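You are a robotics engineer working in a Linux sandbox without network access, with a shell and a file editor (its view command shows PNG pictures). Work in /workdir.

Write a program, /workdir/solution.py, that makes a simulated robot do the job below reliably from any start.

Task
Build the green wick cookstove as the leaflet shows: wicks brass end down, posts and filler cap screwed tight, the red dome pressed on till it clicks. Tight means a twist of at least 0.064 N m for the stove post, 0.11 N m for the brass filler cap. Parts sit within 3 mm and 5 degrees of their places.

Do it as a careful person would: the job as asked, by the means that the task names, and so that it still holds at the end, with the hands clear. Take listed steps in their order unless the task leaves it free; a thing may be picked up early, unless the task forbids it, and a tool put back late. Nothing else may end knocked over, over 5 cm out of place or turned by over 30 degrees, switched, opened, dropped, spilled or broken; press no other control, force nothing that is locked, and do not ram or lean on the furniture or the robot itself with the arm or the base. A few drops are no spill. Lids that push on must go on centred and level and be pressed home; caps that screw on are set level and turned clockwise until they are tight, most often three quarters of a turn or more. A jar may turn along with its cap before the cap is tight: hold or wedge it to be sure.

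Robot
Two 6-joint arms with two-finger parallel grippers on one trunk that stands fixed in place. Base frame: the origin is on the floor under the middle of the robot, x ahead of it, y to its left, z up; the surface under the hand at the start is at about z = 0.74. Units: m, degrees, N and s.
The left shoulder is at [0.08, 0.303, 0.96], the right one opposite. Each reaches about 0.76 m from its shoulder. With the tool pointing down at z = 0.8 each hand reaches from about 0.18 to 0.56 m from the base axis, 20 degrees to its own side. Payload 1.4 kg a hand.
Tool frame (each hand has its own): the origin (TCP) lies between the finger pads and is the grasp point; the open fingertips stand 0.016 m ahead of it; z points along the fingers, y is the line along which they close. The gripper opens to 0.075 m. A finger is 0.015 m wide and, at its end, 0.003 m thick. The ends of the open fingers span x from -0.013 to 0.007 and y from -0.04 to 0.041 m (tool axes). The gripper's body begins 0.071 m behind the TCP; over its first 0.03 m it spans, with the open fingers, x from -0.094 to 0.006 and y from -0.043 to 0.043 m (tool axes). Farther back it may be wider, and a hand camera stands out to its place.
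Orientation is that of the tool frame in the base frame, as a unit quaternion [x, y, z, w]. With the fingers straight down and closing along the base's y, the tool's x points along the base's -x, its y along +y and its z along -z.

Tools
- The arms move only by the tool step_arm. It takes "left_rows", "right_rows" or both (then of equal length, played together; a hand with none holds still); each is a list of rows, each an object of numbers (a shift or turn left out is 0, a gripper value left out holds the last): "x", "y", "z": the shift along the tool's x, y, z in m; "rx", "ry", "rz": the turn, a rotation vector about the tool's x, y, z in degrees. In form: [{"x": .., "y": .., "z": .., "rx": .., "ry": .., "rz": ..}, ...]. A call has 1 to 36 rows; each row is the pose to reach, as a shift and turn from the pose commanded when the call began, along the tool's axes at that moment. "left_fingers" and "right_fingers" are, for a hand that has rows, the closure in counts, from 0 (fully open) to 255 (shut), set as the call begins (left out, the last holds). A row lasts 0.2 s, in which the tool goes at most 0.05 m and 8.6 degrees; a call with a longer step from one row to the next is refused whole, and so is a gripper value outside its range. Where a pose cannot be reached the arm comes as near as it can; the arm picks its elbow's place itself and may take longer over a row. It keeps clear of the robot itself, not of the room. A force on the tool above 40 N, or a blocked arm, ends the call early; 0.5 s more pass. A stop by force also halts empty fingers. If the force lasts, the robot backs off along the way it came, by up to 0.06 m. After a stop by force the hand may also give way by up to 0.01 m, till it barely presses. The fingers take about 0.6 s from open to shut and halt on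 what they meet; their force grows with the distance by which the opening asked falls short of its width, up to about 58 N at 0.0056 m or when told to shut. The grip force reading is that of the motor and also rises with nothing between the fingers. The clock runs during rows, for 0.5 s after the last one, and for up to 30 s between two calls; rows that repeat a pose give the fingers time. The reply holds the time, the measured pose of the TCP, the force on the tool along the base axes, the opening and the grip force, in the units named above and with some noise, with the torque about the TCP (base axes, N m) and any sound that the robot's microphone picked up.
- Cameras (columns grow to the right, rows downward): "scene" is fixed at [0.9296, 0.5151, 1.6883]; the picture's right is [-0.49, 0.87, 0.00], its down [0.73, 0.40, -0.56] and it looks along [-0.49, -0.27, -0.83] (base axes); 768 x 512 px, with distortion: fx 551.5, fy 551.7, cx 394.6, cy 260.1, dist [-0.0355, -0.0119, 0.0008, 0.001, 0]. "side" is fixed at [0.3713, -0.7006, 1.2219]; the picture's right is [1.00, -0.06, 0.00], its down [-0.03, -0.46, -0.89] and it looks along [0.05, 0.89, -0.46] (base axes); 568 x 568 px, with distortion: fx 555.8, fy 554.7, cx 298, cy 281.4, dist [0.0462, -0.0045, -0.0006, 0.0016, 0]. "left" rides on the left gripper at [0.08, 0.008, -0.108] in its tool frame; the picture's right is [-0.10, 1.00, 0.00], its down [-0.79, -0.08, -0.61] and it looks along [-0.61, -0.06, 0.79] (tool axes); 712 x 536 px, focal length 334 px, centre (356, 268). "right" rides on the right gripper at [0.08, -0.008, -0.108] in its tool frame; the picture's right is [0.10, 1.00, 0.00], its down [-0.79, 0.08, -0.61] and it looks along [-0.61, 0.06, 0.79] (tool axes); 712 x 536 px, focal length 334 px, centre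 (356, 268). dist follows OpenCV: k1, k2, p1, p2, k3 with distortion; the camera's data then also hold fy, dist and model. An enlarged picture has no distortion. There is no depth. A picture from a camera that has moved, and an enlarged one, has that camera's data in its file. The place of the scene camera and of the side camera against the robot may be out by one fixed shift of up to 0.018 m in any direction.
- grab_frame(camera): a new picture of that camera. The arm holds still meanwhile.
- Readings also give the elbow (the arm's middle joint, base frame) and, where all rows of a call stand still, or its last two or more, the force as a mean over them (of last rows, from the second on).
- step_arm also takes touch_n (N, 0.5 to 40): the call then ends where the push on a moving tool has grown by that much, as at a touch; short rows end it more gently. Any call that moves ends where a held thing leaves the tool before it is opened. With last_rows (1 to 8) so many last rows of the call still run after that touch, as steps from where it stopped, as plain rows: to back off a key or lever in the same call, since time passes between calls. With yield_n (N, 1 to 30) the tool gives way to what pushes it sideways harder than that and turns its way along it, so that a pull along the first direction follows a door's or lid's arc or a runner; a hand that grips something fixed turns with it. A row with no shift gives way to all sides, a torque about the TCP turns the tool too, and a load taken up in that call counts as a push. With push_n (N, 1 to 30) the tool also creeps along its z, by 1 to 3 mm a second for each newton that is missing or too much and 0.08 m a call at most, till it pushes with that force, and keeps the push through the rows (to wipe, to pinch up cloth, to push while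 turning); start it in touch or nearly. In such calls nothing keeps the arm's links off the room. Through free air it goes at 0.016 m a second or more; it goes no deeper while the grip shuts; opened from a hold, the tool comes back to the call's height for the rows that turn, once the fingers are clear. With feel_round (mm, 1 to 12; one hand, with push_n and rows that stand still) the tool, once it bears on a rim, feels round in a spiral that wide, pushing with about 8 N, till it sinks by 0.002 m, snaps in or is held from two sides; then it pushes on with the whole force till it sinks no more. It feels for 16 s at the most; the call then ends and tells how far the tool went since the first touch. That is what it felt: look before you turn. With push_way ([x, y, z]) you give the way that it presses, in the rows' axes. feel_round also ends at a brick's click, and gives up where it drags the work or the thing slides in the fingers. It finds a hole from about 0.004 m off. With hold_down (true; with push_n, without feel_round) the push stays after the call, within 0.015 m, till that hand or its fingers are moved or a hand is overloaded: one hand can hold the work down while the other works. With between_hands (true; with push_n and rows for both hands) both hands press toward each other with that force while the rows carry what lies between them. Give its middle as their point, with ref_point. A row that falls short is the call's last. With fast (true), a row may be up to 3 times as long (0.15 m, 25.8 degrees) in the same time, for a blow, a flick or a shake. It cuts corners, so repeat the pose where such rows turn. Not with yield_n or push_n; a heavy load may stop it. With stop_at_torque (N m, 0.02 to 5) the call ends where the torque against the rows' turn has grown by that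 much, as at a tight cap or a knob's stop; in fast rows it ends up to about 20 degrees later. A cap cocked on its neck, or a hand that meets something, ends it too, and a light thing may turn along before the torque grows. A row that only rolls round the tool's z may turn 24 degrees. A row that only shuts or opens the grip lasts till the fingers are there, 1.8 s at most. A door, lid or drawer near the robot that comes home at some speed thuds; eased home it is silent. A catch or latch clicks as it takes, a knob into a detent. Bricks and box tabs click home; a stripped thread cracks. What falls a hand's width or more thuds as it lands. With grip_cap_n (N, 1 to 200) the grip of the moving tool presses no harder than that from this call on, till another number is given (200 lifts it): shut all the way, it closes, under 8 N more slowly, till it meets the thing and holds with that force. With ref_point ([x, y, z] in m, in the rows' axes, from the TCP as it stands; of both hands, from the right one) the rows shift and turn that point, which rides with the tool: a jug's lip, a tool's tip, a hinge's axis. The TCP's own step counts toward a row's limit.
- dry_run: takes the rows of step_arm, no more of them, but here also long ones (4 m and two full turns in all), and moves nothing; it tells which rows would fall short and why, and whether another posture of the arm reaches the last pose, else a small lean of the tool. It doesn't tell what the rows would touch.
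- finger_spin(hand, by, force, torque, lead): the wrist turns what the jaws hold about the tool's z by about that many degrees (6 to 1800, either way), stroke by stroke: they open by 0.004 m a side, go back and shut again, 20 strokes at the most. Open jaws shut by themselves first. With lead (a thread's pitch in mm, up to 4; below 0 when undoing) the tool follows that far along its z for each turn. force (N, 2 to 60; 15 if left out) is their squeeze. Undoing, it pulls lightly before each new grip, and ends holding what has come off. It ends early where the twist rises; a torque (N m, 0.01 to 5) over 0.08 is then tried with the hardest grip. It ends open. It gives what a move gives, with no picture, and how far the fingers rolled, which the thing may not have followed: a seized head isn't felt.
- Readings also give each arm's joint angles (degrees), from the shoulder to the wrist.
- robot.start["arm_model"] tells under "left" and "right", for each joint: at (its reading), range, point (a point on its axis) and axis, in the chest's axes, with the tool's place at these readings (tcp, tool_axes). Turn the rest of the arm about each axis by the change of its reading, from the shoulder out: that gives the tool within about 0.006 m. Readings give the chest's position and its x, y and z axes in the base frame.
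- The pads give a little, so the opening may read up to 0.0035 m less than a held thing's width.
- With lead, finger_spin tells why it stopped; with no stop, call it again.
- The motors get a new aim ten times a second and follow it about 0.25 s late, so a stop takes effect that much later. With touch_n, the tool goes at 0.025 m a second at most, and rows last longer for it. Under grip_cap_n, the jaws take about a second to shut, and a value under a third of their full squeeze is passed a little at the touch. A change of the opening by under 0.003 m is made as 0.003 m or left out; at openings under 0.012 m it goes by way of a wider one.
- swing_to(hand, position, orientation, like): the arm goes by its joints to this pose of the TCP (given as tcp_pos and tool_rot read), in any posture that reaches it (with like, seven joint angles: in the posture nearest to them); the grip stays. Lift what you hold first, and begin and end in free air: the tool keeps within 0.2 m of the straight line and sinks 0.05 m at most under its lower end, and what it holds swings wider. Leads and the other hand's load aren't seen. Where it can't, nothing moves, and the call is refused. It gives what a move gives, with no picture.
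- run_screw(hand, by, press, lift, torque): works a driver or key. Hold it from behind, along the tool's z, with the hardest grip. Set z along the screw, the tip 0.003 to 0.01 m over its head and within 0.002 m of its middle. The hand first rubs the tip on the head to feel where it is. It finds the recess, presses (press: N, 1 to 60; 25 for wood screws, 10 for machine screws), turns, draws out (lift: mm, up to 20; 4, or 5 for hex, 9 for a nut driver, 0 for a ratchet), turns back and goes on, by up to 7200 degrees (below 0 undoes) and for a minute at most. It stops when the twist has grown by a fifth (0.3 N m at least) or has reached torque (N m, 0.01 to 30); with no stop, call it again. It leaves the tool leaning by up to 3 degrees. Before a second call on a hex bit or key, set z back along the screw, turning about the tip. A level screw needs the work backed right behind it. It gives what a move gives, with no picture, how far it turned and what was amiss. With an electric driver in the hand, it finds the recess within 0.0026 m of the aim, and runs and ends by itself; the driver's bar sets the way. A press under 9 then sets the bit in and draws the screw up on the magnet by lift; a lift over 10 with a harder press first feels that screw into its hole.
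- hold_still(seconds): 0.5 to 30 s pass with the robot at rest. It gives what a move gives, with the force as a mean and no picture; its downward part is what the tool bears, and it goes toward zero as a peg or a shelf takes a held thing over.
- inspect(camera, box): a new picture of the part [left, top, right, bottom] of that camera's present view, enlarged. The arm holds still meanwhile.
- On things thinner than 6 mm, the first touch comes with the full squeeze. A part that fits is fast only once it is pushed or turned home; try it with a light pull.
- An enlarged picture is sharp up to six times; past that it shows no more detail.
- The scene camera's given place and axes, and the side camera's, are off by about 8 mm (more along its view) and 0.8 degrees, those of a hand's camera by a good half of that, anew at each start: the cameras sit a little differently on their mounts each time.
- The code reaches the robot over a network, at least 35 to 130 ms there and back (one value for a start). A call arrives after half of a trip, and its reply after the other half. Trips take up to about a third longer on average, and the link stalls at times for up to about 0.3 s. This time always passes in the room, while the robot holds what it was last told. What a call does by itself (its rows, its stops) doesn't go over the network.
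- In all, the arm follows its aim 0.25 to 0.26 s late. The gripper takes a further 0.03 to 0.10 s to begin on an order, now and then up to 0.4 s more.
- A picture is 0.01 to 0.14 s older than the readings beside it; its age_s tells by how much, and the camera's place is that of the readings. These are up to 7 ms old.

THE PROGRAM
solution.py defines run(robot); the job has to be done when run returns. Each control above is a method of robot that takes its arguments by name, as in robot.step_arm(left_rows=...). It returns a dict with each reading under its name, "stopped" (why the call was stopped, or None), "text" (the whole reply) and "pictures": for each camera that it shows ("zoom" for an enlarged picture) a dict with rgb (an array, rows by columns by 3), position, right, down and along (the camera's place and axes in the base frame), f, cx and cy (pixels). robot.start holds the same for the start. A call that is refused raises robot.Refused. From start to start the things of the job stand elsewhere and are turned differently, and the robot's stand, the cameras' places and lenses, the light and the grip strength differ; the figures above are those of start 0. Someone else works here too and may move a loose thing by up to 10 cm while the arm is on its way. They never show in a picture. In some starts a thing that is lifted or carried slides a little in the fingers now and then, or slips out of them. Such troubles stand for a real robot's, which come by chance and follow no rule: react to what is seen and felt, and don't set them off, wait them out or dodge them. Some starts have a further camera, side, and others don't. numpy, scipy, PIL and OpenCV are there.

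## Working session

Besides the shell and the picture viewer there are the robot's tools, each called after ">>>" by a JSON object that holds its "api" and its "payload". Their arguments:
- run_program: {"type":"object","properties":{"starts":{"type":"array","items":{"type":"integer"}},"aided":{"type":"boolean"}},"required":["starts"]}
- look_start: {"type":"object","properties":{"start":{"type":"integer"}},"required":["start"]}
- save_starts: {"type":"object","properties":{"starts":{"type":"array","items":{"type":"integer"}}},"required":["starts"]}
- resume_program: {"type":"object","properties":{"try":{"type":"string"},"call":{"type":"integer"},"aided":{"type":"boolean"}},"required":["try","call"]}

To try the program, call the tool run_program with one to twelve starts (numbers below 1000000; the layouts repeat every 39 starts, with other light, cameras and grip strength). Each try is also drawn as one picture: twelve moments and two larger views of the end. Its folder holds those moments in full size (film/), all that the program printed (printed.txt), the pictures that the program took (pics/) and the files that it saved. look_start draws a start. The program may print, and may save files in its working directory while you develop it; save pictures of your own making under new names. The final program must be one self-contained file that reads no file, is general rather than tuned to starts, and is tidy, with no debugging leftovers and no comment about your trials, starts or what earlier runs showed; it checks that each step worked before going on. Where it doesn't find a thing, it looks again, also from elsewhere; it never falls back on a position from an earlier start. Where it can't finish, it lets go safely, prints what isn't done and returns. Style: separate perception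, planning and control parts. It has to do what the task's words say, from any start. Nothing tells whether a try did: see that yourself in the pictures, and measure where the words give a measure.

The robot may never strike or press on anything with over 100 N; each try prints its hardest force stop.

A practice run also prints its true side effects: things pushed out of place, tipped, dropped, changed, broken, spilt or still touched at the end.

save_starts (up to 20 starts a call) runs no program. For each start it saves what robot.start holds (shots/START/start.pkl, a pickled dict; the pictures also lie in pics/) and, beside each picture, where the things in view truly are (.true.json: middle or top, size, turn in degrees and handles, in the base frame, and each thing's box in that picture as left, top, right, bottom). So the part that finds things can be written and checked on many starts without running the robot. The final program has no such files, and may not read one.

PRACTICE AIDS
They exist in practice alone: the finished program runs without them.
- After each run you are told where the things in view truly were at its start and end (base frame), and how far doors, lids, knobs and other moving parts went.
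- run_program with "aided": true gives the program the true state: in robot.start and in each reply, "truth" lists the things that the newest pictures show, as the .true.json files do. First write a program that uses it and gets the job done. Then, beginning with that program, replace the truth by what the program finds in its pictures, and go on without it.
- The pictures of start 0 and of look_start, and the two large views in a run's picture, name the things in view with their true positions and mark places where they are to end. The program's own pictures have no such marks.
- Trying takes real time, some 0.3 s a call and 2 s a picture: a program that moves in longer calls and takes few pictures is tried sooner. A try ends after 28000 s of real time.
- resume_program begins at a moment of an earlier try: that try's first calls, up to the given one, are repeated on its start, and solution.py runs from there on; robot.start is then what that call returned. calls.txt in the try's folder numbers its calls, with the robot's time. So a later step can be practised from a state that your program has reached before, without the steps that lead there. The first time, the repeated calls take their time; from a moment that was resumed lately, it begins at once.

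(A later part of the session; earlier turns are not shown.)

```bash
cd /workdir && cat src/fitter.py src/job.py
```

```text
from work import *


class Unseen(Trouble):
    """A thing does not show where it should be."""

    def __init__(self, thing):
        super().__init__(f'the {thing.model.name} is not where it should be')
        self.thing = thing


class Fitter:
    """Picks parts up, brings them to their seats and fastens them."""
    TRIES = 6
    AIMS = [(0, 0)] * 2 + [polar(0.8, way) for way in (0, 120, 240)] + [polar(1.4, way) for way in (60, 180, 300)]

    def __init__(self, cell):
        self.cell, self.eyes, self.belief = cell, cell.eyes, cell.belief

    def holder(self, part):
        return next((arm for arm in self.cell.arms if arm.load is part), None)

    def plan(self, part, seat, origin=None, grip=None):
        """The cost, the arm and the hold that serve best to take a part to the seat, from another seat or from where it stands."""
        origin = origin or Seat(None, part.pose, rise=part.seat.rise / MM if part.seat else 30)
        stations = [(origin.pose, origin.rise), (seat.pose, seat.rise)]
        (cost, poses), arm = min(((self.cell.reach(arm, [part]).carry(grip or GRIPS[part.model], stations), arm) for arm in self.cell.arms),
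                                 key=lambda option: option[0][0])
        return cost, arm, inv(origin.pose) @ poses[0] if cost < np.inf else None

    def close_in(self, arm, part, grip, hold):
        """Brings the open fingers round the part, which is measured on the way."""
        above = 0.025 if part.model is TANK else part.model.height - hold[2, 3] + 0.019
        base, expected = part.parent if isinstance(part.parent, Thing) else part, part.pose
        things = [part] if base is part else [base, part]
        hover = lambda height: arm.mover().column(part.pose @ hold, (part.pose @ hold)[2, 3] + height)
        out, down = np.hypot(*hold[:2, 2]), -hold[2, 2]
        back = np.clip(((hold[2, 3] + above + 0.035) * out - 0.055) / down, 0, 0.1)
        lookouts = [raised((part.pose @ hold), above + 0.035) @ pose(-share * back * np.array([-down, 0, out])) for share in (1, 0.5)]
        self.cell.travel(arm, lookouts + [hover(above + 0.035)], max(grip.opening, 0.05))
        self.eyes.doubt(base)
        fits = self.eyes.look([arm], things, widely=[base])
        if not fits[base].good and fits[base].count < 40 and self.cell.face(arm, apply(part.pose, part.model.middle), 0.22):
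            fits = self.eyes.look([arm], things, widely=[base])
        if not fits[base].good and (fits[base].count > 40 or not fits[part].good):
            raise Unseen(base)
        if np.linalg.norm((part.pose - expected)[:3, 3]) > 0.015:
            raise Trouble(f'the {part.model.name} has moved')
        aim = hover(above)
        if np.linalg.norm((aim - arm.pose)[:2, 3]) > 0.04:
            self.cell.travel(arm, [hover(above + 0.01), hover(above + 0.03)], grip.opening)
        arm.creep(arm.pose, aim, 0.012, opening=grip.opening, rest=1)
        fit = self.eyes.look([arm], [part])[part]
        if not fit.good and (fit.count > 25 or not fits[part].good):
            raise Unseen(base if fits[part].good else part)
        target = part.pose @ hold
        for goal in (hover(above - 0.003), blend(hover(above), target, 0.5), target):
            arm.creep(aim, goal, 0.008)
            aim = goal
            if arm.pose[2, 3] > goal[2, 3] + 0.006:
                raise Trouble(f'the fingers do not get round the {part.model.name}')
        arm.settle(target, within=0.8 * MM, tries=4)
        debug('arm', 'at grip', arm, target)

    def seize(self, arm, part, grip, hold):
        self.close_in(arm, part, grip, hold)
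        if not arm.shut(grip):
            raise Trouble(f'the fingers missed the {part.model.name}')
        debug('arm', 'gripped', arm, part.pose @ hold)
        part.seat = part.seat or Seat(None, standing(part.pose))
        self.belief.attach(part, arm.tool)
        arm.load = part

    def pick(self, part, seat):
        """Takes the part out of where it stands, in a way that suits the seat. Returns the arm."""
        cost, arm, hold = self.plan(part, seat)
        if cost == np.inf and part.model is RING:
            cost, arm, hold = self.plan(part, Seat(None, part.pose), grip=PASSING_GRIP)
        if cost == np.inf:
            raise Trouble(f'no arm can take the {part.model.name} to its place')
        debug('PLAN', part.model.name, arm.side, round(cost, 2), round(np.degrees(np.arccos(-hold[2, 2]))), round(bearing((part.pose @ hold)[:3, 1]) - 90))
        self.seize(arm, part, GRIPS[part.model], hold)
        arm.lift(part.seat.rise, 0.008)
        self.eyes.doubt(part)
        self.eyes.look([arm], [part], widely=[part])
        debug('held', offset(inv(hold), part.local) * U)
        return arm

    def hand_over(self, giver, seat):
        """Passes the load to the other hand, in a hold that suits the seat. Returns that arm."""
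        part, taker = giver.load, self.cell.partner(giver)
        meeting = self.cell.reach(giver, [part]).meeting(self.cell.reach(taker, [part]), part, seat)
        if meeting is None:
            raise Trouble(f'the {part.model.name} cannot be passed to the other hand')
        debug('HANDOVER', meeting[0][:3, 3], round(bearing(meeting[0][:3, 0])), round(np.degrees(np.arccos(-meeting[1][2, 2]))))
        self.cell.park(taker)
        self.cell.travel(giver, [meeting[0] @ inv(part.local)])
        self.seize(taker, part, GRIPS[part.model], meeting[1])
        self.withdraw(giver, part)
        self.cell.park(giver)
        self.eyes.doubt(part)
        self.eyes.look([taker], [part], widely=[part])
        return taker

    def tow(self, thing, tow):
        """Pulls a standing thing over the table, lets go of it and finds it anew."""
        arm = next(arm for arm in self.cell.arms if arm.side == tow.side)
        self.cell.park(self.cell.partner(arm))
        self.seize(arm, thing, tow.grip, tow.hold)
        path = [thing.pose @ inv(tow.poses[0]) @ t @ tow.hold for t in tow.poses[1:]]
        drag = unit(path[-1][:3, 3] - arm.pose[:3, 3]) * (3.5 if thing.model is TANK else 1.0)
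        try:
            arm.follow([arm.loaded(t, t[:3, 3], drag) for t in path], pace=0.01, swing=4)
            debug('arm', 'towed', arm, path[-1])
            arm.go(arm.pose, rest=1)
        finally:
            self.belief.reset(thing, standing(thing.pose), None, STANDING)
            arm.open(tow.grip.opening)
        arm.lift(0.05)
        self.cell.find_again(thing)
        debug('TOWED', offset(tow.poses[-1], thing.pose) * U, thing.pose[:2, 3], round(bearing(thing.pose[:3, 0])))

    def over(self, arm, seat, turn, height):
        """The tool's pose that has its load that high over the seat."""
        return raised(turned(seat.pose, turn) @ inv(arm.load.local), height)

    def sight(self, arm, part, seat, near):
        """Measures the part, what its seat is on and the parts next to it. Returns those that should show and do not."""
        mouth = apply(seat.pose, seat.depth * UP)
        beside = {SPREADER: INNER, RING: POST}.get(part.model)
        base = [] if seat.parent is None else [seat.parent]
        things = base + [part] + [o for o in self.cell.things(beside) if o.parent is seat.parent]
        points = np.concatenate([outline(part), cube(mouth, 0.04)] + [outline(o) for o in base if not near])
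        fits = self.eyes.look(self.cell.onlookers(arm, mouth + 0.02 * UP), things, points, [part] + base, None if near else arm.load)
        seat_shows = near or any(fits[thing].good for thing in things if thing is not part)
        return base * (not seat_shows) + [part] * (not fits[part].good)

    def survey_seat(self, arm, seat):
        """Measures the load and the seat afresh."""
        expected = seat.pose
        self.eyes.doubt(arm.load, seat.parent, arm.tool)
        unseen = self.sight(arm, arm.load, seat, near=False)
        if unseen:
            raise Unseen(unseen[0])
        if np.linalg.norm((seat.pose - expected)[:3, 3]) > 0.015:
            raise Trouble(f'the {seat.parent.model.name} has moved')

    def delivery(self, arm, seat):
        """The tool's best pose for having its load in the seat, or None."""
        part = arm.load
        cost, t = self.cell.reach(arm, [part]).at(seat.pose, inv(part.local), GRIPS[part.model], seat.rise)
        return t if cost < np.inf else None

    def line_up(self, arm, seat):
        """Brings the load high over the seat. Returns its turn against the seat."""
        t = self.delivery(arm, seat)
        if t is None:
            raise Trouble(f'the {arm.load.model.name} cannot be put down as it is held')
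        turn = seat.turn(t @ arm.load.local)
        self.cell.travel(arm, [arm.mover().column(t, t[2, 3] + max(seat.rise, 0.06) + 0.001)])
        self.survey_seat(arm, seat)
        return turn

    def lower(self, arm, seat, turn, drop, wiggle=0.0):
        """Lowers the load by drop and steers it toward the seat's axis, twisting it to and fro by wiggle."""
        height = seat.miss(arm.load.pose)[1]
        turns = [turn + wiggle, turn - wiggle, turn] if wiggle else [turn]
        arm.descend(drop, *(self.over(arm, seat, t, height) for t in turns), pace=0.004 if height < seat.depth + 0.008 else 0.012)
        debug('rel', 'drop %.1f' % (drop * 1e3), arm, seat)

    def approach(self, arm, seat, turn, usual):
        """Brings the load down to just over the seat's mouth. Returns the upward force that the arm reads when it meets nothing,
        or None if it met something on the way. That force is expected to stay under the usual one."""
        near, forces = seat.depth + 0.007, []
        for height in np.r_[np.arange(near + 0.014, seat.miss(arm.load.pose)[1] - 0.004, 0.03)[::-1], near + 0.005, near]:
            self.lower(arm, seat, turn, max(MM, seat.miss(arm.load.pose)[1] - height))
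            forces.append(arm.force[2])
            if forces[-1] > min(forces[0], usual) + 4:
                return None
        self.eyes.doubt(arm.load, share=1 / 3)
        if arm.load in self.sight(arm, arm.load, seat, near=True):
            raise Unseen(arm.load)
        return max(forces[-2:])

    def sink(self, arm, seat, turn, free):
        """Feels the load into the seat, in small steps at its mouth. Tells whether it seems to have come to rest there."""
        part, stalls, waits = arm.load, 0, 0
        for _ in range(30):
            aside, height, _ = seat.miss(part.pose)
            push = arm.force[2] - free
            if height < seat.rest + (2.2 if push > 2.5 else -2.0) * MM:
                return True
            if push > 2.5:
                stalls += 1
                if stalls > (5 if height < seat.depth - 2.5 * MM else 2):
                    break
                if stalls % 3 == 1:
                    self.eyes.doubt(part, arm.tool, share=0.4)
                    self.sight(arm, part, seat, near=True)
                    if seat.miss(part.pose)[1] < seat.rest + 2.2 * MM:
                        return True
                self.lower(arm, seat, turn, (0.4 if push < 4.5 else 0) * MM, min(12.0, np.degrees(2 * MM / part.model.radius)))
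            elif height < seat.depth - 2.5 * MM:
                self.lower(arm, seat, turn, np.clip(height - seat.rest + MM, 1.5 * MM, 0.016))
            else:
                astray = aside > seat.play + 0.6 * MM and 0 < height - seat.depth < 3 * MM and waits < 2
                waits += astray
                self.lower(arm, seat, turn, (0.5 if astray else 2.4) * MM)
        return part.model in THREADS and seat.miss(part.pose)[1] < seat.depth - 2.5 * MM

    def on_thread(self, arm, seat):
        """Whether a new look shows the load on its thread, where it stands safely without the hand."""
        self.eyes.doubt(arm.load, seat.parent, arm.tool, share=0.5)
        unseen = self.sight(arm, arm.load, seat, near=False)
        debug('rel', 'on thread?', arm, seat)
        return not unseen and seat.takes(arm.load)

    def insert(self, arm, seat, turn):
        """Brings the load from over the seat to rest in it. If it is caught at the mouth, comes down anew, a little aside."""
        part = arm.load
        for tries, aim in enumerate(map(seat.shifted, self.AIMS)):
            free = self.approach(arm, aim, turn, 1.5 + tries)
            if free is not None and self.sink(arm, aim, turn, free) and (part.model not in THREADS or self.on_thread(arm, seat)):
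                return
            debug('HOP', part.model.name, free)
            if part.model in THREADS and free is not None:
                self.lower(arm, seat, turn + 30, 0)
            arm.lift(max(0.02, seat.depth + 0.032 - seat.miss(part.pose)[1]), 0.005)
            self.survey_seat(arm, seat)
        raise Trouble(f'the {part.model.name} does not go into its place')

    def press(self, arm, seat, turn):
        """Pushes the load straight down, ever harder, till it clicks."""
        t, foot, clicked = self.over(arm, seat, turn, 0), seat.pose[:3, 3], False
        for force in (9, 15, 21, 27, 33):
            if not clicked:
                arm.follow([arm.loaded(t, foot, -force * UP)], pace=0.004, rest=2)
                debug('rel', 'f%d' % force, arm, seat)
                clicked = any(sound in arm.text for sound in ('snap', 'click'))
        arm.go(t, pace=0.006)
        if not clicked:
            raise Trouble(f'the {arm.load.model.name} does not click')

    def withdraw(self, arm, part):
        """Opens the fingers and takes them off the part."""
        arm.open(GRIPS[part.model].opening)
        height = part.pose[2, 3] + part.model.height + 0.035
        arm.lift(height - arm.pose[2, 3], 0.012)
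        poses = arm.mover().way_out(self.cell.room(arm=arm), arm.pose, height)
        if len(poses) > 1:
            arm.go(*poses, pace=0.008)

    def check(self, arm, part, seat):
        """Makes sure that the part, which the hand has left, stands in the seat."""
        self.eyes.doubt(seat.parent, share=0.5)
        if part in self.sight(arm, part, seat, near=True) and not self.cell.spot(part):
            raise Unseen(part)
        debug('SEATED', part.model.name, True, np.array(seat.miss(part.pose)) * [1e3, 1e3, 1])
        if not seat.takes(part):
            raise Trouble(f'the {part.model.name} does not sit right')

    def expect(self, part, seat, turn, height, doubt=1.0):
        """Takes the part to stand in the seat, at that turn and height."""
        play = seat.play / MM
        self.belief.reset(part, raised(turned(seat.local, turn), height), seat.parent, doubt ** 2 * spread([play, play, 1], [1, 1, 1]))
        part.seat = seat

    def place(self, arm, seat):
        """Puts the load into the seat and lets go of it."""
        part = arm.load
        turn = self.line_up(arm, seat)
        self.insert(arm, seat, turn)
        snaps = part.model is DOME and seat.parent is self.cell.tank
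        if snaps:
            self.press(arm, seat, turn)
        self.expect(part, seat, seat.turn(part.pose), 0 if snaps else seat.rest)
        self.withdraw(arm, part)
        self.check(arm, part, seat)

    def locate(self, thing, seats):
        """Finds a thing that is not where it was taken to be: in one of those seats, or else on the table."""
        last = thing.pose
        for seat in seats:
            if np.linalg.norm((seat.pose - last)[:2, 3]) < 0.04:
                self.expect(thing, seat, seat.turn(last), seat.rest, 2.0)
                if self.cell.spot(thing):
                    return
        self.belief.reset(thing, standing(last), None, STANDING)
        self.cell.find_again(thing)

    def recover(self, part, trouble, seats):
        """Brings the hands and the belief into a state from which the part can be tried again."""
        debug('TROUBLE', trouble)
        lost = trouble.thing if isinstance(trouble, Unseen) else None
        for arm in self.cell.nearest_first(part.pose[:3, 3]):
            if arm.load is part and not (arm.holds() and (lost is not part or arm.grip.thickness > 0.004 or self.cell.spot(part))):
                arm.load, lost = None, part
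                self.belief.attach(part, None)
            if arm.load is None and arm.grip is not None:
                arm.open(arm.grip.opening)
            if arm.watching is None:
                arm.lift(0.05)
        if lost is part and not self.holder(part):
            self.locate(part, [seat for seat in dict.fromkeys([part.seat, *seats]) if seat and seat.parent])
        elif lost not in (None, part):
            self.cell.find_again(lost)

    def persist(self, part, action, seats=()):
        """Does something with the part, which is meant for those seats, and tries again after a trouble."""
        for left in reversed(range(self.TRIES)):
            try:
                return action()
            except Trouble as trouble:
                if not left:
                    raise
                self.recover(part, trouble, seats)

    def bring(self, part, seat):
        """Sees to it that the part stands in the seat. If the hold on it turns out not to serve, the part is taken anew."""
        arm = self.holder(part)
        if arm is None and part.seat is seat and seat.takes(part):
            return
        arm = arm or self.pick(part, seat)
        if self.delivery(arm, seat) is None:
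            if part.model is RING:
                arm = self.hand_over(arm, seat)
            else:
                self.place(arm, part.seat)
                arm = self.pick(part, seat)
        self.place(arm, seat)

    def move(self, part, seat):
        self.persist(part, lambda: self.bring(part, seat), [seat])

    def stroke(self, arm, part, at, start, end, harder):
        """Takes a new grip and turns the part clockwise. Returns the turn that it got to and the twist that it felt there."""
        arm.settle(at(start), within=MM, tries=2)
        if not arm.shut(GRIPS[part.model], harder):
            raise Trouble(f'the fingers missed the {part.model.name}')
        arc = lambda a, b: [arm.loaded(at(turn), part.pose[:3, 3], -1.5 * UP) for turn in np.linspace(a, b, int(abs(a - b) / 10) + 2)]
        arm.follow(arc(start, end), stop_at_torque=THREADS[part.model][0] + 0.04)
        now = start + np.degrees(rotvec(arm.pose[:3, :3] @ at(start)[:3, :3].T)[2])
        debug('arm', 'turned %.0f' % (start - now), arm, at(now))
        twists = [] if arm.stopped else [arm.torque[2]]
        while now > end + 4 and len(twists) < 3:
            arm.follow(arc(now, now - 6)[1:], swing=3.5)
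            now, twists = now - 6, twists + [arm.torque[2]]
        debug('twists', np.array(twists))
        return now, np.mean(twists or 0)

    def tighten(self, part, seat):
        """Screws a part that rests on its thread down till it is home and two strokes running find it tight."""
        grip, (tight, usual) = GRIPS[part.model], THREADS[part.model]
        (_, hold, start, end), arm = min(((self.cell.reach(arm, [part]).twist(part.pose, grip), arm) for arm in self.cell.arms),
                                         key=lambda option: option[0][0])
        debug('TWIST', part.model.name, arm.side, round(np.degrees(np.arccos(-hold[2, 2]))), hold[2, 3], start - end)
        if start - end < 25:
            raise Trouble(f'no arm can turn the {part.model.name}')
        spin, now, total, running = seat.turn(part.pose), (start + end) / 2, 0, 0
        at = lambda turn: raised(turned(seat.pose, spin + turn), seat.rest / 2) @ hold
        self.cell.park(self.cell.partner(arm))
        self.close_in(arm, part, grip, inv(part.pose) @ at(now))
        while running < 2:
            if total > 2 * usual:
                raise Trouble(f'the {part.model.name} does not get tight')
            begin = min(start, now + 50) if running else start
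            arm.go(*map(at, np.linspace(now, begin, 12)))
            now, twist = self.stroke(arm, part, at, begin, max(end, begin - 50) if running else end, max(1, total / usual - 0.2))
            arm.open(grip.opening)
            self.eyes.doubt(seat.parent, share=0.25)
            self.belief.loosen(part, spread([0, 0, 0.5], 0))
            self.eyes.look([arm], [seat.parent, part])
            total, running = total + max(begin - now, 30), running + 1 if twist > tight + 0.025 else 0
            debug('screwed', round(total), np.array(seat.miss(part.pose)) * [1e3, 1e3, 1])
        arm.go(*map(at, np.linspace(now, (start + end) / 2, 8)))
        self.withdraw(arm, part)
        self.check(arm, part, seat)
        if seat.miss(part.pose)[1] > 2.2 * MM:
            raise Trouble(f'the {part.model.name} is tight but not home')

    def fit(self, part, seat):
        """Puts the part in its seat for good."""
        def attempt():
            self.bring(part, seat)
            if part.model in THREADS:
                self.tighten(part, seat)

        self.persist(part, attempt, [seat])
from fitter import *
from contextlib import suppress


class Job:
    """Builds the stove in the leaflet's order."""
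    AWKWARD = 3.0

    def __init__(self, robot):
        self.cell = Cell(robot)
        self.fitter = Fitter(self.cell)
        self.layout, self.seats, self.done = None, {}, []

    def free_seats(self, model):
        return [seat for seat in self.seats[model] if not any(part.seat is seat for part in self.cell.things(model))]

    def next_pair(self, model):
        """The next part of that kind and its seat: the part nearest to the arm on its side, and the seat farthest from it."""
        parts = [part for part in self.cell.things(model) if part not in self.done]
        shoulder = min((arm.kin.base for arm in self.cell.arms), key=lambda base: np.linalg.norm(base - parts[0].pose[:3, 3]))
        away = lambda frame: np.linalg.norm((frame.pose[:3, 3] - shoulder)[:2])
        return min(parts, key=away), max(self.free_seats(model), key=away)

    def to_do(self):
        every = [model for model, (places, _, _) in ASSEMBLY.items() for _ in places]
        return every[len(self.done):]

    def stopover(self, part, spots, onward=lambda spot: 0.0):
        """The best of the spots to set a part down at, counting the onward cost from there, or None."""
        best = np.inf, None
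        for spot in spots:
            if best[0] > 1.5:
                best = min(best, (self.fitter.plan(part, spot)[0] + onward(spot), spot), key=lambda option: option[0])
        return best[1]

    def clear_away(self, part, trail):
        """Moves a small part off the tank's trail."""
        seat = self.seats[part.model][0]
        spot = self.stopover(part, self.layout.spots(part, trail[-1] @ seat.local, seat.rise, trail))
        if spot is None:
            raise Trouble(f'there is no room for the {part.model.name}')
        debug('STAGE', part.model.name, spot.pose[:2, 3])
        self.fitter.move(part, spot)

    def draw_near(self, thing):
        """Tows the thing once, if that helps, or first clears a small part out of its way. Tells whether there was anything to do."""
        tow = self.layout.tow(thing, lambda apart: {arm.side: self.cell.reach(arm, apart) for arm in self.cell.arms})
        if tow is not None and tow.swept:
            self.clear_away(tow.swept[0], tow.poses)
        elif tow is not None:
            debug('TOW', thing.model.name, tow.side, np.round(tow.grip.spots[0][:2]), round(np.degrees(np.arccos(-tow.hold[2, 2]))), [(t[:2, 3], round(bearing(t[:3, 0]))) for t in (tow.poses[0], tow.poses[-1])])
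            self.fitter.tow(thing, tow)
        return tow is not None

    def arrange(self):
        """Brings the tank to where the arms work well on it."""
        tank = self.cell.tank
        for _ in range(10):
            if not self.fitter.persist(tank, lambda: self.draw_near(tank)):
                break

    def tow_ring(self):
        """Tows the pot ring nearer while it is awkward to take and there is a way to do so."""
        ring = self.cell.things(RING)[0]
        for _ in range(3):
            if self.fitter.plan(ring, self.seats[RING][0])[0] < self.AWKWARD or not self.fitter.persist(ring, lambda: self.draw_near(ring)):
                break

    def fetch(self, part, seat):
        """Brings a part nearer if it is awkward to take to its seat in one go. A post stops over on another stud."""
        direct = self.fitter.plan(part, seat)[0]
        if direct > self.AWKWARD and part.model is not WICK:
            onward = lambda spot: self.fitter.plan(part, seat, spot)[0]
            spots = self.free_seats(POST) if part.model is POST else self.layout.spots(part, seat.pose, seat.rise)
            spot = self.stopover(part, spots, onward)
            if spot is not None and onward(spot) < direct - 1.5:
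                debug('STAGE', part.model.name, spot.pose[:2, 3])
                self.fitter.move(part, spot)

    def assemble(self):
        for model in self.to_do():
            debug('checkpoint', model.name, self)
            if model in (POST, RING):
                self.tow_ring()
            part, seat = self.next_pair(model)
            self.fetch(part, seat)
            self.fitter.fit(part, seat)
            self.done.append(part)
            debug('truth', model.name)

    def set_aside(self, arm):
        """Puts down what the hand still holds: where it was taken from, or on a free spot of the table."""
        part = arm.load
        for seat in [part.seat] + self.layout.spots(part, part.pose, 0.03):
            with suppress(Trouble):
                if arm.load is part:
                    self.fitter.place(arm, seat)

    def finish(self):
        """Leaves both hands empty, open and clear of the work."""
        for arm in self.cell.arms:
            if arm.load is not None and arm.load.model is not TANK and arm.holds():
                self.set_aside(arm)
            with suppress(Trouble):
                if arm.grip is not None:
                    arm.open(arm.grip.opening)
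                    arm.lift(0.05)
                self.cell.park(arm)

    def run(self):
        try:
            self.cell.survey()
            self.layout = Layout(self.cell.eyes.things)
            self.seats = {model: seats_on(self.cell.tank, model) for model in ASSEMBLY}
            debug('checkpoint', 'arrange', self)
            self.arrange()
            self.assemble()
        except Exception as trouble:
            debug('exception', trouble)
            print(f'Stopped because {trouble}. Not done:', ', '.join(model.name for model in self.to_do()))
        self.finish()


def run(robot):
    Job(robot).run()
```

```bash
cd /workdir && cat src/work.py src/eyes.py src/arm.py
```

```text
from eyes import *


class Cell:
    """The robot at its table: moves the arms clear of all that is known, and looks for things."""
    LOOSE = (SHIELD, RING, WICK_BLOCK, POST_BLOCK, OUTER, INNER, SPREADER, DOME, CAP)
    LOOKOUTS = [np.array([x, y, TABLE]) for x in (0.38, 0.64) for y in (-0.35, -0.05, 0.25, 0.55)]

    def __init__(self, robot):
        self.robot, self.belief = robot, Belief()
        self.arms = [Arm(robot, side, self.belief) for side in ('left', 'right')]
        self.eyes = Eyes(robot, self.belief, self.arms)
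        self.tank, self.surveyed = None, False

    def partner(self, arm):
        return self.arms[arm is self.arms[0]]

    def nearest_first(self, point):
        """The arms, the empty one first, or else the one nearer to the point."""
        return sorted(self.arms, key=lambda arm: (arm.load is not None, np.linalg.norm(point - arm.kin.base)))

    def things(self, model):
        return [thing for thing in self.eyes.things if thing.model is model]

    def room(self, apart=(), arm=None):
        """All but those things. For an arm, also the other arm, and not what it holds itself."""
        many = [TRUNK] + [bulks_at(o.model, o.pose) for o in self.eyes.things if o not in apart and not (arm and o is arm.load)]
        if not self.surveyed:
            many.append([bulk(0, 0, 1e3 * TABLE + 170, (550, 150), half=(350, 800))])
        if arm is not None:
            other = self.partner(arm)
            many.append(arm_bulks(other.kin, other.pose, other.width))
        return Room(many)

    def mover(self, arm, width=None):
        return arm.mover(width, None if arm.load is None else carry_balls(arm.load.local, skin(arm.load.model)))

    def reach(self, arm, apart):
        return Reach(arm.tool, self.room(apart))

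    def visit(self, arm, goals, opening=None, wander=False):
        """Takes the hand to the first of the goals that there is a way to. Tells whether there was one."""
        mover, room = self.mover(arm, max(arm.width, opening or 0)), self.room(arm=arm)
        for poses in filter(None, (mover.route(room, arm.pose, goal, wander) for goal in goals)):
            arm.watching = None
            if arm.go(*poses, pace=0.02 if wander else 0.046, opening=opening):
                arm.command = blend(arm.command, arm.read, 0.2)
                return True
            debug('arm', 'STOPPED', arm, poses[-1])
            if arm.stopped:
                raise Trouble(f'the {arm.side} arm met something')
        return False

    def travel(self, arm, goals, opening=None):
        """Takes the hand to one of the goals, if need be after parking the other arm."""
        if not (self.visit(arm, goals, opening) or self.park(self.partner(arm)) and self.visit(arm, goals, opening)
                or self.visit(arm, goals, opening, wander=True)):
            debug('travel', arm, goals[-1], None, self)
            raise Trouble(f'there is no way for the {arm.side} arm')

    def park(self, arm):
        goals = [pose([0.27, 0.56 * arm.kin.sign, z], tool_axes(45 * arm.kin.sign, 30)) for z in (1.06, 1.1)]
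        return np.linalg.norm((arm.pose - goals[0])[:3, 3]) < 0.05 or self.visit(arm, goals) or self.visit(arm, goals[:1], wander=True)

    def face(self, arm, point, distance, **wish):
        """Takes the hand to where its camera shows the point."""
        return self.visit(arm, itertools.islice(self.mover(arm).vantages(self.room(arm=arm), point, distance, **wish), 6))

    def onlookers(self, arm, point):
        """The arm and, if it can be brought to watch the point from the side, its partner."""
        partner = self.partner(arm)
        if partner.watching is None or np.linalg.norm(partner.watching - point) > 0.08:
            partner.watching = point if self.face(partner, point, 0.32, lean=35) else None
        return [arm] if partner.watching is None else [arm, partner]

    def overview(self, arm, stands):
        """Pictures of the table from high up, each with the joint angles it was taken at."""
        shots = []
        for x, y, z, heading, lean in stands:
            goal = pose([x, y * arm.kin.sign, z], tool_axes(heading * arm.kin.sign, lean))
            if self.visit(arm, [goal]) or self.park(self.partner(arm)) and self.visit(arm, [goal]):
                shots.append((self.eyes.view(arm), arm, arm.tool.q))
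        return shots

    def learn_arm(self, arm):
        """Looks at the tank from several sides, which tells the errors of the arm's joints."""
        tank, seen, fingers = self.tank, 0, False
        for distance, lean, veer in ((0.26, 20, 0), (0.22, 15, 60), (0.30, 45, 15), (0.22, 15, -60), (0.34, 5, 0), (0.26, 35, -30), (0.26, 35, 30)):
            if seen < 4 and self.face(arm, apply(tank.pose, TANK.middle), distance, lean=lean, veer=veer):
                view = self.eyes.view(arm)
                fingers = fingers or self.eyes.observe_fingers(view, arm)
                if seen == 0 and arm is self.arms[0]:
                    score, t = self.eyes.appraise(view, TANK, tank.pose, spread(20, 2.5), [tank])
                    tank.correct(np.radians([0, 0, 0, 0, 0, wrap(bearing(t[:3, 0]) - bearing(tank.pose[:3, 0]))]))
                seen += self.eyes.observe([view], tank).good
        if seen < 3:
            raise Trouble('the tank does not show clearly')

    def enrol(self, model, place):
        """Takes note of a thing on the table and of the parts that stand in it."""
        thing = self.eyes.add(model, place, STANDING)
        part, holes = STOCK.get(model, (None, ()))
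        for at in holes:
            seat = Seat(thing, pose(np.r_[at, HOLE_FLOOR] * MM), depth=28, rise=52, play=0.4)
            self.eyes.add(part, seat.local, spread([0.4, 0.4, 0.2], [0.6, 0.6, 0.1]), thing).seat = seat

    def survey(self):
        """Finds the tank, learns both arms on it and then finds all the parts."""
        left, right = self.arms
        shots = self.overview(right, [(0.32, 0.14, 1.02, -10, 7), (0.38, 0.22, 1.08, -10, 26)])
        self.park(right)
        shots += self.overview(left, [(0.32, 0.48, 1.02, 10, 7), (0.40, 0.42, 1.08, 5, 26), (0.34, 0.16, 1.02, -10, 9)])
        place = self.eyes.search([view for view, _, _ in shots], TANK, covariance=spread(15, 2.5))
        if place is None:
            place = self.hunt(TANK, self.LOOKOUTS, covariance=spread(15, 2.5))
        self.tank = self.eyes.add(TANK, place, spread([25, 25, 0.5], [0.1, 0.1, 5]))
        self.learn_arm(left)
        self.park(left)
        self.learn_arm(right)
        for view, arm, q in shots:
            view.camera = arm.tool.at(q) @ arm.camera.local
        for model in self.LOOSE:
            place = self.eyes.search([view for view, _, _ in shots], model)
            if place is not None:
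                self.enrol(model, place)
        for model in self.LOOSE:
            if not self.things(model):
                self.enrol(model, self.hunt(model, self.LOOKOUTS))
        self.surveyed = True

    def hunt(self, model, spots, **options):
        """Looks at one spot of the table after another till it finds such a thing. Returns its pose."""
        for spot in spots if model in MARKS else ():
            for arm in self.nearest_first(spot):
                if self.face(arm, spot, 0.38, lean=20) or self.park(self.partner(arm)) and self.face(arm, spot, 0.38, lean=20):
                    place = self.eyes.search([self.eyes.view(arm)], model, spot[:2] - 0.22, spot[:2] + 0.22, **options)
                    if place is not None:
                        return place
        raise Trouble(f'the {model.name} is not to be seen')

    def spot(self, thing):
        """Looks from one side after another till a thing, and what it stands on, show where they should be. Tells whether they did."""
        things, middle, looks = [o for o in (thing.parent, thing) if isinstance(o, Thing)], apply(thing.pose, thing.model.middle), 0
        for (lean, veer), arm in itertools.product(((25, 0), (45, 40), (45, -40)), self.nearest_first(middle)):
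            if looks < 3 and arm.load is None and self.face(arm, middle, 0.26, lean=lean, veer=veer):
                self.eyes.doubt(*things, share=0.7)
                looks += 1
                if all(fit.good for fit in self.eyes.look([arm], things, widely=things).values()):
                    return True
        return False

    def find_again(self, thing):
        """Looks for a thing that is not where it was: round that place first, then all over the table."""
        last = np.r_[thing.pose[:2, 3], TABLE]
        place = self.hunt(thing.model, [last] + sorted(self.LOOKOUTS, key=lambda spot: np.linalg.norm(spot - last)),
                          apart=[o for o in self.eyes.things if o.rides_on(thing)])
        debug('FOUND AGAIN', thing.model.name, place[:2, 3] * 1e3, last[:2] * 1e3)
        self.belief.reset(thing, place, None, STANDING)
        thing.seat = None
from arm import *

ROAM = (np.array([0.15, -0.6]), np.array([0.92, 0.88]))
STANDING = spread([6, 6, 0.5], [0.1, 0.1, 3])
HELD = spread([1.0, 1.5, 1.0], [1.5, 2.5, 1.5])


def leeway(frame):
    """How much a thing may have moved without notice: on the table, in the fingers or in its seat. Or an arm, as it pressed."""
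    if isinstance(frame, Tool):
        return np.diag(np.r_[np.zeros(6), frame.PASSING ** 2, np.zeros(3)])
    if frame.parent is None:
        return spread([2, 2, 0.02], [0.01, 0.01, 1.2])
    if isinstance(frame.parent, Tool):
        about = carry(inv(frame.local))
        return about @ HELD @ about.T
    return spread(1, [1, 1, 0.6])


def cube(middle, half):
    return middle + half * np.r_[np.eye(3), -np.eye(3)]


def fit_floor(t, model):
    """The error that stays in any fit: a little every way, and more along the line of sight."""
    ray = inv(t)[:3, 3]
    return spread(0.05, 0.04) + block_diag(np.outer(ray, ray) * (0.06 * MM / max(model.radius, model.height / 2)) ** 2, np.zeros((3, 3)))


class Eyes:
    """Takes pictures with the hand cameras, finds things in them and keeps the belief up to date."""

    def __init__(self, robot, belief, arms):
        self.robot, self.belief, self.arms, self.things = robot, belief, arms, []
        self.lenses = {arm: Picture(robot.start['pictures'][arm.side]) for arm in arms}

    def add(self, model, local, covariance, parent=None):
        thing = self.belief.enrol(Thing(model, local, parent), covariance)
        self.things.append(thing)
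        return thing

    def doubt(self, *frames, share=1.0):
        """Allows for that share of the leeway of these things or tools."""
        for frame in filter(None, frames):
            self.belief.loosen(frame, share ** 2 * leeway(frame))

    def view(self, arm, points=None):
        """A picture from the hand camera, enlarged round those points if they are given."""
        box, lens = None, self.lenses[arm]
        if points is not None:
            pixels = np.clip(lens.pixels(apply(inv(arm.camera.pose), points)), 0, lens.size)
            low, high = pixels.min(axis=0) - 10, pixels.max(axis=0) + 10
            half = lens.size / 2 * max(1 / 5, *((high - low) / lens.size))
            if half[0] < 0.4 * lens.size[0]:
                middle = np.clip((low + high) / 2, half, lens.size - half)
                box = np.r_[middle - half, middle + half]
        picture = arm.picture(box)
        back = inv(arm.camera.pose)
        return View(picture, arm.camera.pose, [(hand_solids(round(a.width / MM)), back @ a.pose) for a in self.arms
                                               if a is arm or apply(back @ a.pose, (0, 0, -0.05))[2] > 0.12], arm.camera)

    def screens(self, view, model, t, apart=()):
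        """The bodies that may hide a thing at pose t, in the camera's axes."""
        back = inv(view.camera)
        spot = lambda m, p: (apply(back @ p, m.middle), np.hypot(m.radius, m.height / 2))
        middle, size = spot(model, t)

        def in_line(other):
            at, reach = spot(other.model, other.pose)
            share = np.clip(at @ middle / (middle @ middle), 0, 1)
            return np.linalg.norm(at - share * middle) < reach + share * size

        return view.screens + [(o.model.solids, back @ o.pose) for o in self.things if o not in apart and in_line(o)]

    def fit(self, view, thing, more=0.0, drop=0.0):
        """Fits the thing to a picture, with more doubt than the belief has, or that much lower than it is believed to be."""
        covariance, t = self.belief.relative(thing, view.frame)[1] + more + spread(0.3, 0.1), raised(thing.pose, -drop)
        return match(view.picture, thing.model.solids, inv(view.camera) @ t, covariance, self.screens(view, thing.model, t, [thing]))

    def follow_slide(self, views, thing):
        """Allows for a held thing having slid down in the fingers, if its ends show better there."""
        trials = {drop: [self.fit(view, thing, drop=drop) for view in views] for drop in np.arange(0, 0.03, 0.007)}
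        gain = lambda drop: sum(fit.ends - first.ends for fit, first in zip(trials[drop], trials[0]) if fit.good and first.count > 20)
        drop = max(trials, key=gain)
        if gain(drop) > 0.3:
            debug('SLID', thing.model.name, [round(gain(drop), 2) for drop in trials])
            thing.correct(offset(thing.pose, raised(thing.pose, -drop)))
            self.belief.loosen(thing, spread([0, 0, 5], 0))

    def observe(self, views, thing, widely=False):
        """Measures the thing in pictures just taken, if need be farther round its place. Returns the best fit."""
        fits = [self.fit(view, thing) for view in views]
        best = max(fits, key=lambda fit: fit.score)
        if widely and best.score < 0.7:
            wide, view = max(((self.fit(view, thing, 16 * leeway(thing)), view) for view in views), key=lambda pair: pair[0].score)
            if wide.score > max(GOOD_FIT, best.score) + 0.1:
                debug('WIDE', thing.model.name, round(best.score, 2))
                debug('observe', thing, view, wide)
                self.doubt(thing, share=4)
                self.belief.sight(view.frame, thing, wide, fit_floor(wide.pose, thing.model))
                best, views = wide, [other for other in views if other is not view]
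                fits = [self.fit(other, thing) for other in views]
        for view, fit in zip(views, fits):
            debug('observe', thing, view, fit)
            if fit.good:
                self.belief.sight(view.frame, thing, fit, fit_floor(fit.pose, thing.model))
        return best

    def look(self, arms, things, points=None, widely=(), carried=None):
        """Measures the things with each arm's camera, enlarging those points or else the things. Returns their best fits."""
        points = np.concatenate([outline(thing) for thing in things]) if points is None else points
        views, fits = [self.view(arm, points) for arm in arms], {}
        for thing in things:
            if thing is carried:
                self.follow_slide(views, thing)
            fits[thing] = self.observe(views, thing, thing in widely)
        return fits

    def observe_fingers(self, view, arm):
        """Measures where the camera sits on the hand from the outline of the wide open fingers."""
        t, covariance = self.belief.relative(arm.tool, arm.camera)
        fit = match(view.picture, finger_outlines(arm.OPEN), t, covariance + spread(0.5, 0.2))
        debug('fingers', None, view, fit)
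        if fit.score > 0.7:
            self.belief.sight(arm.camera, arm.tool, fit, spread(0.4, 0.5))
        return fit.score > 0.7

    def appraise(self, view, model, t, covariance, apart=()):
        """The score and the base frame pose of the best fit near t, with the thing's turn worked out. If the thing is known
        already, apart lists it and the parts that ride on it."""
        riders = [solid.shifted(o.local[:3, 3] / MM) for o in apart[1:] for solid in o.model.solids] if apart else stock_solids(model)
        body, details = (model.body, model.details + riders) if model.details else (model.body + riders, [])
        if apart and t[:3, 0] @ apart[0].pose[:3, 0] < 0:
            t = turned(t, 180)
        others = self.screens(view, model, t, apart)
        fit = match(view.picture, body, inv(view.camera) @ t, covariance, others)
        if details and fit.score > 0.3:
            turns = best_turns(view.picture, details, fit.pose, range(0, 360 if model is TANK else 120, 3), others + [(body, fit.pose)])
            fit = max((match(view.picture, body + details, turned(fit.pose, turn), spread(2, [0.5, 0.5, 2]), others) for turn in turns[:2]),
                      key=lambda f: f.score)
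        return fit.score * min(1.0, fit.count / 14), view.camera @ fit.pose

    def search(self, views, model, low=ROAM[0], high=ROAM[1], apart=(), covariance=spread([5, 5, 3], [0.5, 0.5, 3])):
        """Where on the table the pictures show such a thing, or None. Places that other things take are passed over."""
        taken = Room(bulks_at(o.model, o.pose) for o in self.things if o not in apart)
        core = skin(model) * [0.7, 0.7, 1, 1]
        offers = sorted(((likeness, t, view) for view in views for likeness, t in propose(view, MARKS[model], low, high)
                         if likeness > 0.15 and taken.clearance(carry_balls(t, core), table=False) > 0), key=lambda offer: -offer[0])
        rated = [(score * likeness ** 0.5, score, t) for likeness, start, view in offers[:5] for score, t in [self.appraise(view, model, start, covariance, apart)]]
        debug('search', model, offers[:5], rated)
        merit, score, t = max(rated, key=lambda r: r[0], default=(0, 0, None))
        return standing(t) if score > GOOD_FIT and merit > 0.3 else None
from staging import *


class Trouble(Exception):
    """A step cannot be done as things stand."""


class Arm:
    """Moves one arm. Poses are where the tool truly is, as far as that is known, unless they are called commands."""
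    OPEN = 0.075
    STIFFNESS = np.array([300.0, 240.0, 200.0, 35.0, 14.0, 9.0])

    def __init__(self, robot, side, belief):
        self.robot, self.side, self.belief, self.kin = robot, side, belief, Kinematics(side)
        self.mount = self.kin.camera_mount()
        start = Picture(robot.start['pictures'][side]).given @ inv(self.mount)
        hanging = pose(start[:3, 3], tool_axes(0, 0))
        self.command = hanging if np.linalg.norm(offset(start, hanging)) < np.radians(1.5) else start
        self.tool = Tool(self.kin, self.kin.inverse(start)[0])
        belief.enrol(self.tool, self.tool.covariance())
        self.camera = belief.enrol(Frame(self.mount, self.tool), spread(4.5, 0.4))
        self.load = self.grip = self.watching = None
        self.rested = True
        self.take(robot.start)

    def take(self, reply):
        value = lambda name: reply[f'{self.side}_{name}']
        self.reads(pose(value('tcp_pos'), self.kin.forward(self.kin.from_readings(value('joint angles')))[:3, :3]))
        self.width, self.force, self.torque = value('grip_width'), np.array(value('wrist_force')), np.array(value('ft_torque'))
        self.stopped, self.text = reply.get('stopped'), reply.get('text', '')

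    def reads(self, t):
        self.read = t
        self.belief.moved(self.tool, self.kin.inverse(t)[0])

    @property
    def pose(self):
        return self.tool.pose

    def mover(self, width=None, load=None):
        return Mover(self.tool, self.width if width is None else width, load)

    def as_read(self, t):
        """The pose that the readings give when the tool truly is at t."""
        return self.kin.forward(self.tool.reading(t))

    def play(self, commands, opening=None, **options):
        """One call that takes the tool through these commands. Tells whether it ran to its end."""
        steps = [offset(self.command, t) * [1, 1, 1, *np.degrees([1, 1, 1])] for t in commands]
        options[f'{self.side}_rows'] = [dict(zip(('x', 'y', 'z', 'rx', 'ry', 'rz'), map(float, step))) for step in steps]
        if opening is not None:
            options[f'{self.side}_fingers'] = int(round(255 * (1 - min(opening, self.OPEN) / self.OPEN)))
        try:
            self.take(self.robot.step_arm(**options))
        except self.robot.Refused as refusal:
            raise Trouble(f'the {self.side} arm refused a move ({refusal})')
        whole = not self.stopped and 'out of reach' not in self.text
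        self.rested = len(commands) > 3 and all(np.allclose(t, commands[-1]) for t in commands[-4:])
        self.command = commands[-1] if whole else self.read
        if self.load is not None and not self.holds():
            raise Trouble(f'the {self.load.model.name} slipped out of the fingers')
        return whole

    def holds(self):
        """Whether the fingers stand as far apart as they should in their grip. On a thin wall they may read as shut."""
        return self.grip.thickness - 0.0042 < self.width < self.grip.thickness + 0.0035 and 'left the tool' not in self.text

    def follow(self, commands, pace=0.046, swing=8.2, rest=0, opening=None, **options):
        """Goes along the commands in rows of at most that many metres and degrees, and slowly where the joints' errors change."""
        stops = [self.command] + list(commands)
        steps = [offset(a, b) for a, b in zip(stops, stops[1:])]
        drifts = np.abs(np.diff([self.tool.drift(self.kin.inverse(t)[0]) for t in stops], axis=0)).max(axis=1)
        marks = np.cumsum([0] + [max(np.linalg.norm(step[:3]) / pace, np.degrees(np.linalg.norm(step[3:])) / swing, drift, 1e-6)
                                 for step, drift in zip(steps, drifts)])
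        count = int(np.ceil(marks[-1]))
        places = np.interp(marks[-1] * np.arange(1, count + 1) / count, marks, np.arange(len(stops)))
        rows = [blend(stops[k], stops[k + 1], place - k) for place in places for k in [min(int(place), len(steps) - 1)]] + stops[-1:] * rest
        return all(self.play(rows[k:k + 36], opening, **options) for k in range(0, len(rows), 36))

    def go(self, *targets, **options):
        return self.follow([self.as_read(t) for t in targets], **options)

    def shift(self, a, b):
        """The command that moves the joints as they differ between poses a and b."""
        return self.kin.forward(self.kin.inverse(self.command)[0] + self.tool.reading(b) - self.tool.reading(a))

    def creep(self, aim, target, pace=0.004, **options):
        """Goes on from the last aim to the target and makes up most of what it fell short by."""
        start = blend(aim, self.pose, 0.65)
        return self.follow([self.shift(start, blend(start, target, share)) for share in (0.25, 0.5, 0.75, 1)], pace, **options)

    def descend(self, drop, *plumbs, pace=0.006):
        """Goes down by drop and meanwhile most of the way to each of the plumbs, which are poses at the present height."""
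        now = self.pose
        stops = [blend(now, plumb, 0.65) for plumb in plumbs]
        return self.follow([self.shift(now, raised(t, -drop * (k + 1) / len(stops))) for k, t in enumerate(stops)], pace)

    def lift(self, height, pace=0.01):
        """Goes straight up by that much, or as far as the arm reaches."""
        return self.creep(self.pose, self.mover().column(self.pose, self.pose[2, 3] + height + 0.003), pace)

    def settle(self, target, point=(0, 0, 0), within=0.5 * MM, tries=8):
        """Works the tool against the joints' friction till that point of it is where the target has it."""
        for _ in range(tries):
            miss = apply(target, point) - apply(self.pose, point)
            if np.hypot(*miss[:2]) < within and abs(miss[2]) < 2 * within:
                return True
            self.play([blend(self.command, self.shift(self.pose, target), 0.8)])
        return False

    def loaded(self, t, point, force):
        """The command under which the tool, held at t, puts that force on a point in the base frame."""
        points, axes, _ = self.kin.frames(self.kin.inverse(t)[0])
        return self.kin.forward(self.tool.reading(t) + np.degrees(np.cross(axes, point - points) @ force / self.STIFFNESS))

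    def shut(self, grip, harder=1.0):
        """Takes that grip. Tells whether the fingers met what they should."""
        self.grip = grip
        self.play([self.command] * 4, 0.0, grip_cap_n=grip.force * harder)
        return self.holds()

    def open(self, opening):
        self.load = self.grip = None
        self.play([self.command], opening, grip_cap_n=200)

    def picture(self, box=None):
        """The hand camera's picture, or that part of it enlarged. A stretched arm is first given time to come to rest."""
        if not self.rested and self.tool.q[2] < 50:
            self.play([self.command] * 4)
        if box is None:
            picture = Picture(self.robot.grab_frame(camera=self.side)['pictures'][self.side])
        else:
            picture = Picture(self.robot.inspect(camera=self.side, box=[int(v) for v in box])['pictures']['zoom'])
        self.reads(picture.given @ inv(self.mount))
        return picture
```

```bash
cd /workdir && python show.py runs/034_start70 226 235 745 769; cat show.py
```

```text
226 runs/034_start70/pics/254_zoom.png [('tank', 0.17), ('filler cap', 0.79)]
235 runs/034_start70/pics/264_zoom.png [('tank', 0.21), ('filler cap', 0.85)]
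745 runs/034_start70/pics/793_zoom.png [('pot ring', 0.34)]
769 runs/034_start70/pics/818_zoom.png [('pot ring', 0.31)]
# show.py RUN n1 n2 ... : draws the fits of the pictures of the looks that ended at these calls
from dv import *
from parts import *
import parts
M={m.name:m for m in vars(parts).values() if isinstance(m,Model)}
run=sys.argv[1]; log=pickle.load(open(run+'/log.pkl','rb')); files={}
for f in glob.glob(run+'/pics/*.json'):
    d=json.load(open(f)); files[(tuple(d['position']),tuple(d['along']),d['f'],d['cx'],d['age_s'])]=f.replace('.json','.png')
O=[]; last={}
for n,k,r,p in log:
    if p:
        d=list(p.values())[0]; last[k['camera']]=(d,files.get((tuple(d['position']),tuple(d['along']),d['f'],d['cx'],d['age_s'])))
    if n=='note' and k=='observe': O.append(dict(r,file=min(last.values(),key=lambda x:np.linalg.norm(x[0]['position']-r['camera'][:3,3]))[1]))
ims=[]
for n in sys.argv[2:]:
    A=[o for o in O if o['n']==int(n)]
    for f in sorted({o['file'] for o in A}):
        L=[o for o in A if o['file']==f]; p=Picture(loadpic(f))
        ims.append(draw(p,[visible_edges(p,M[o['name']].solids,o['fit'],[(M[u['name']].solids,u['fit']) for u in L if u is not o],gap=5) for o in L],1))
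        print(n,f,[(o['name'],round(float(o['score']),2)) for o in L])
w=min(2,len(ims)); ims+=[0*ims[0]]*(-len(ims)%w)
Image.fromarray(np.vstack([np.hstack(ims[i:i+w]) for i in range(0,len(ims),w)])).save('v/m.png')
```

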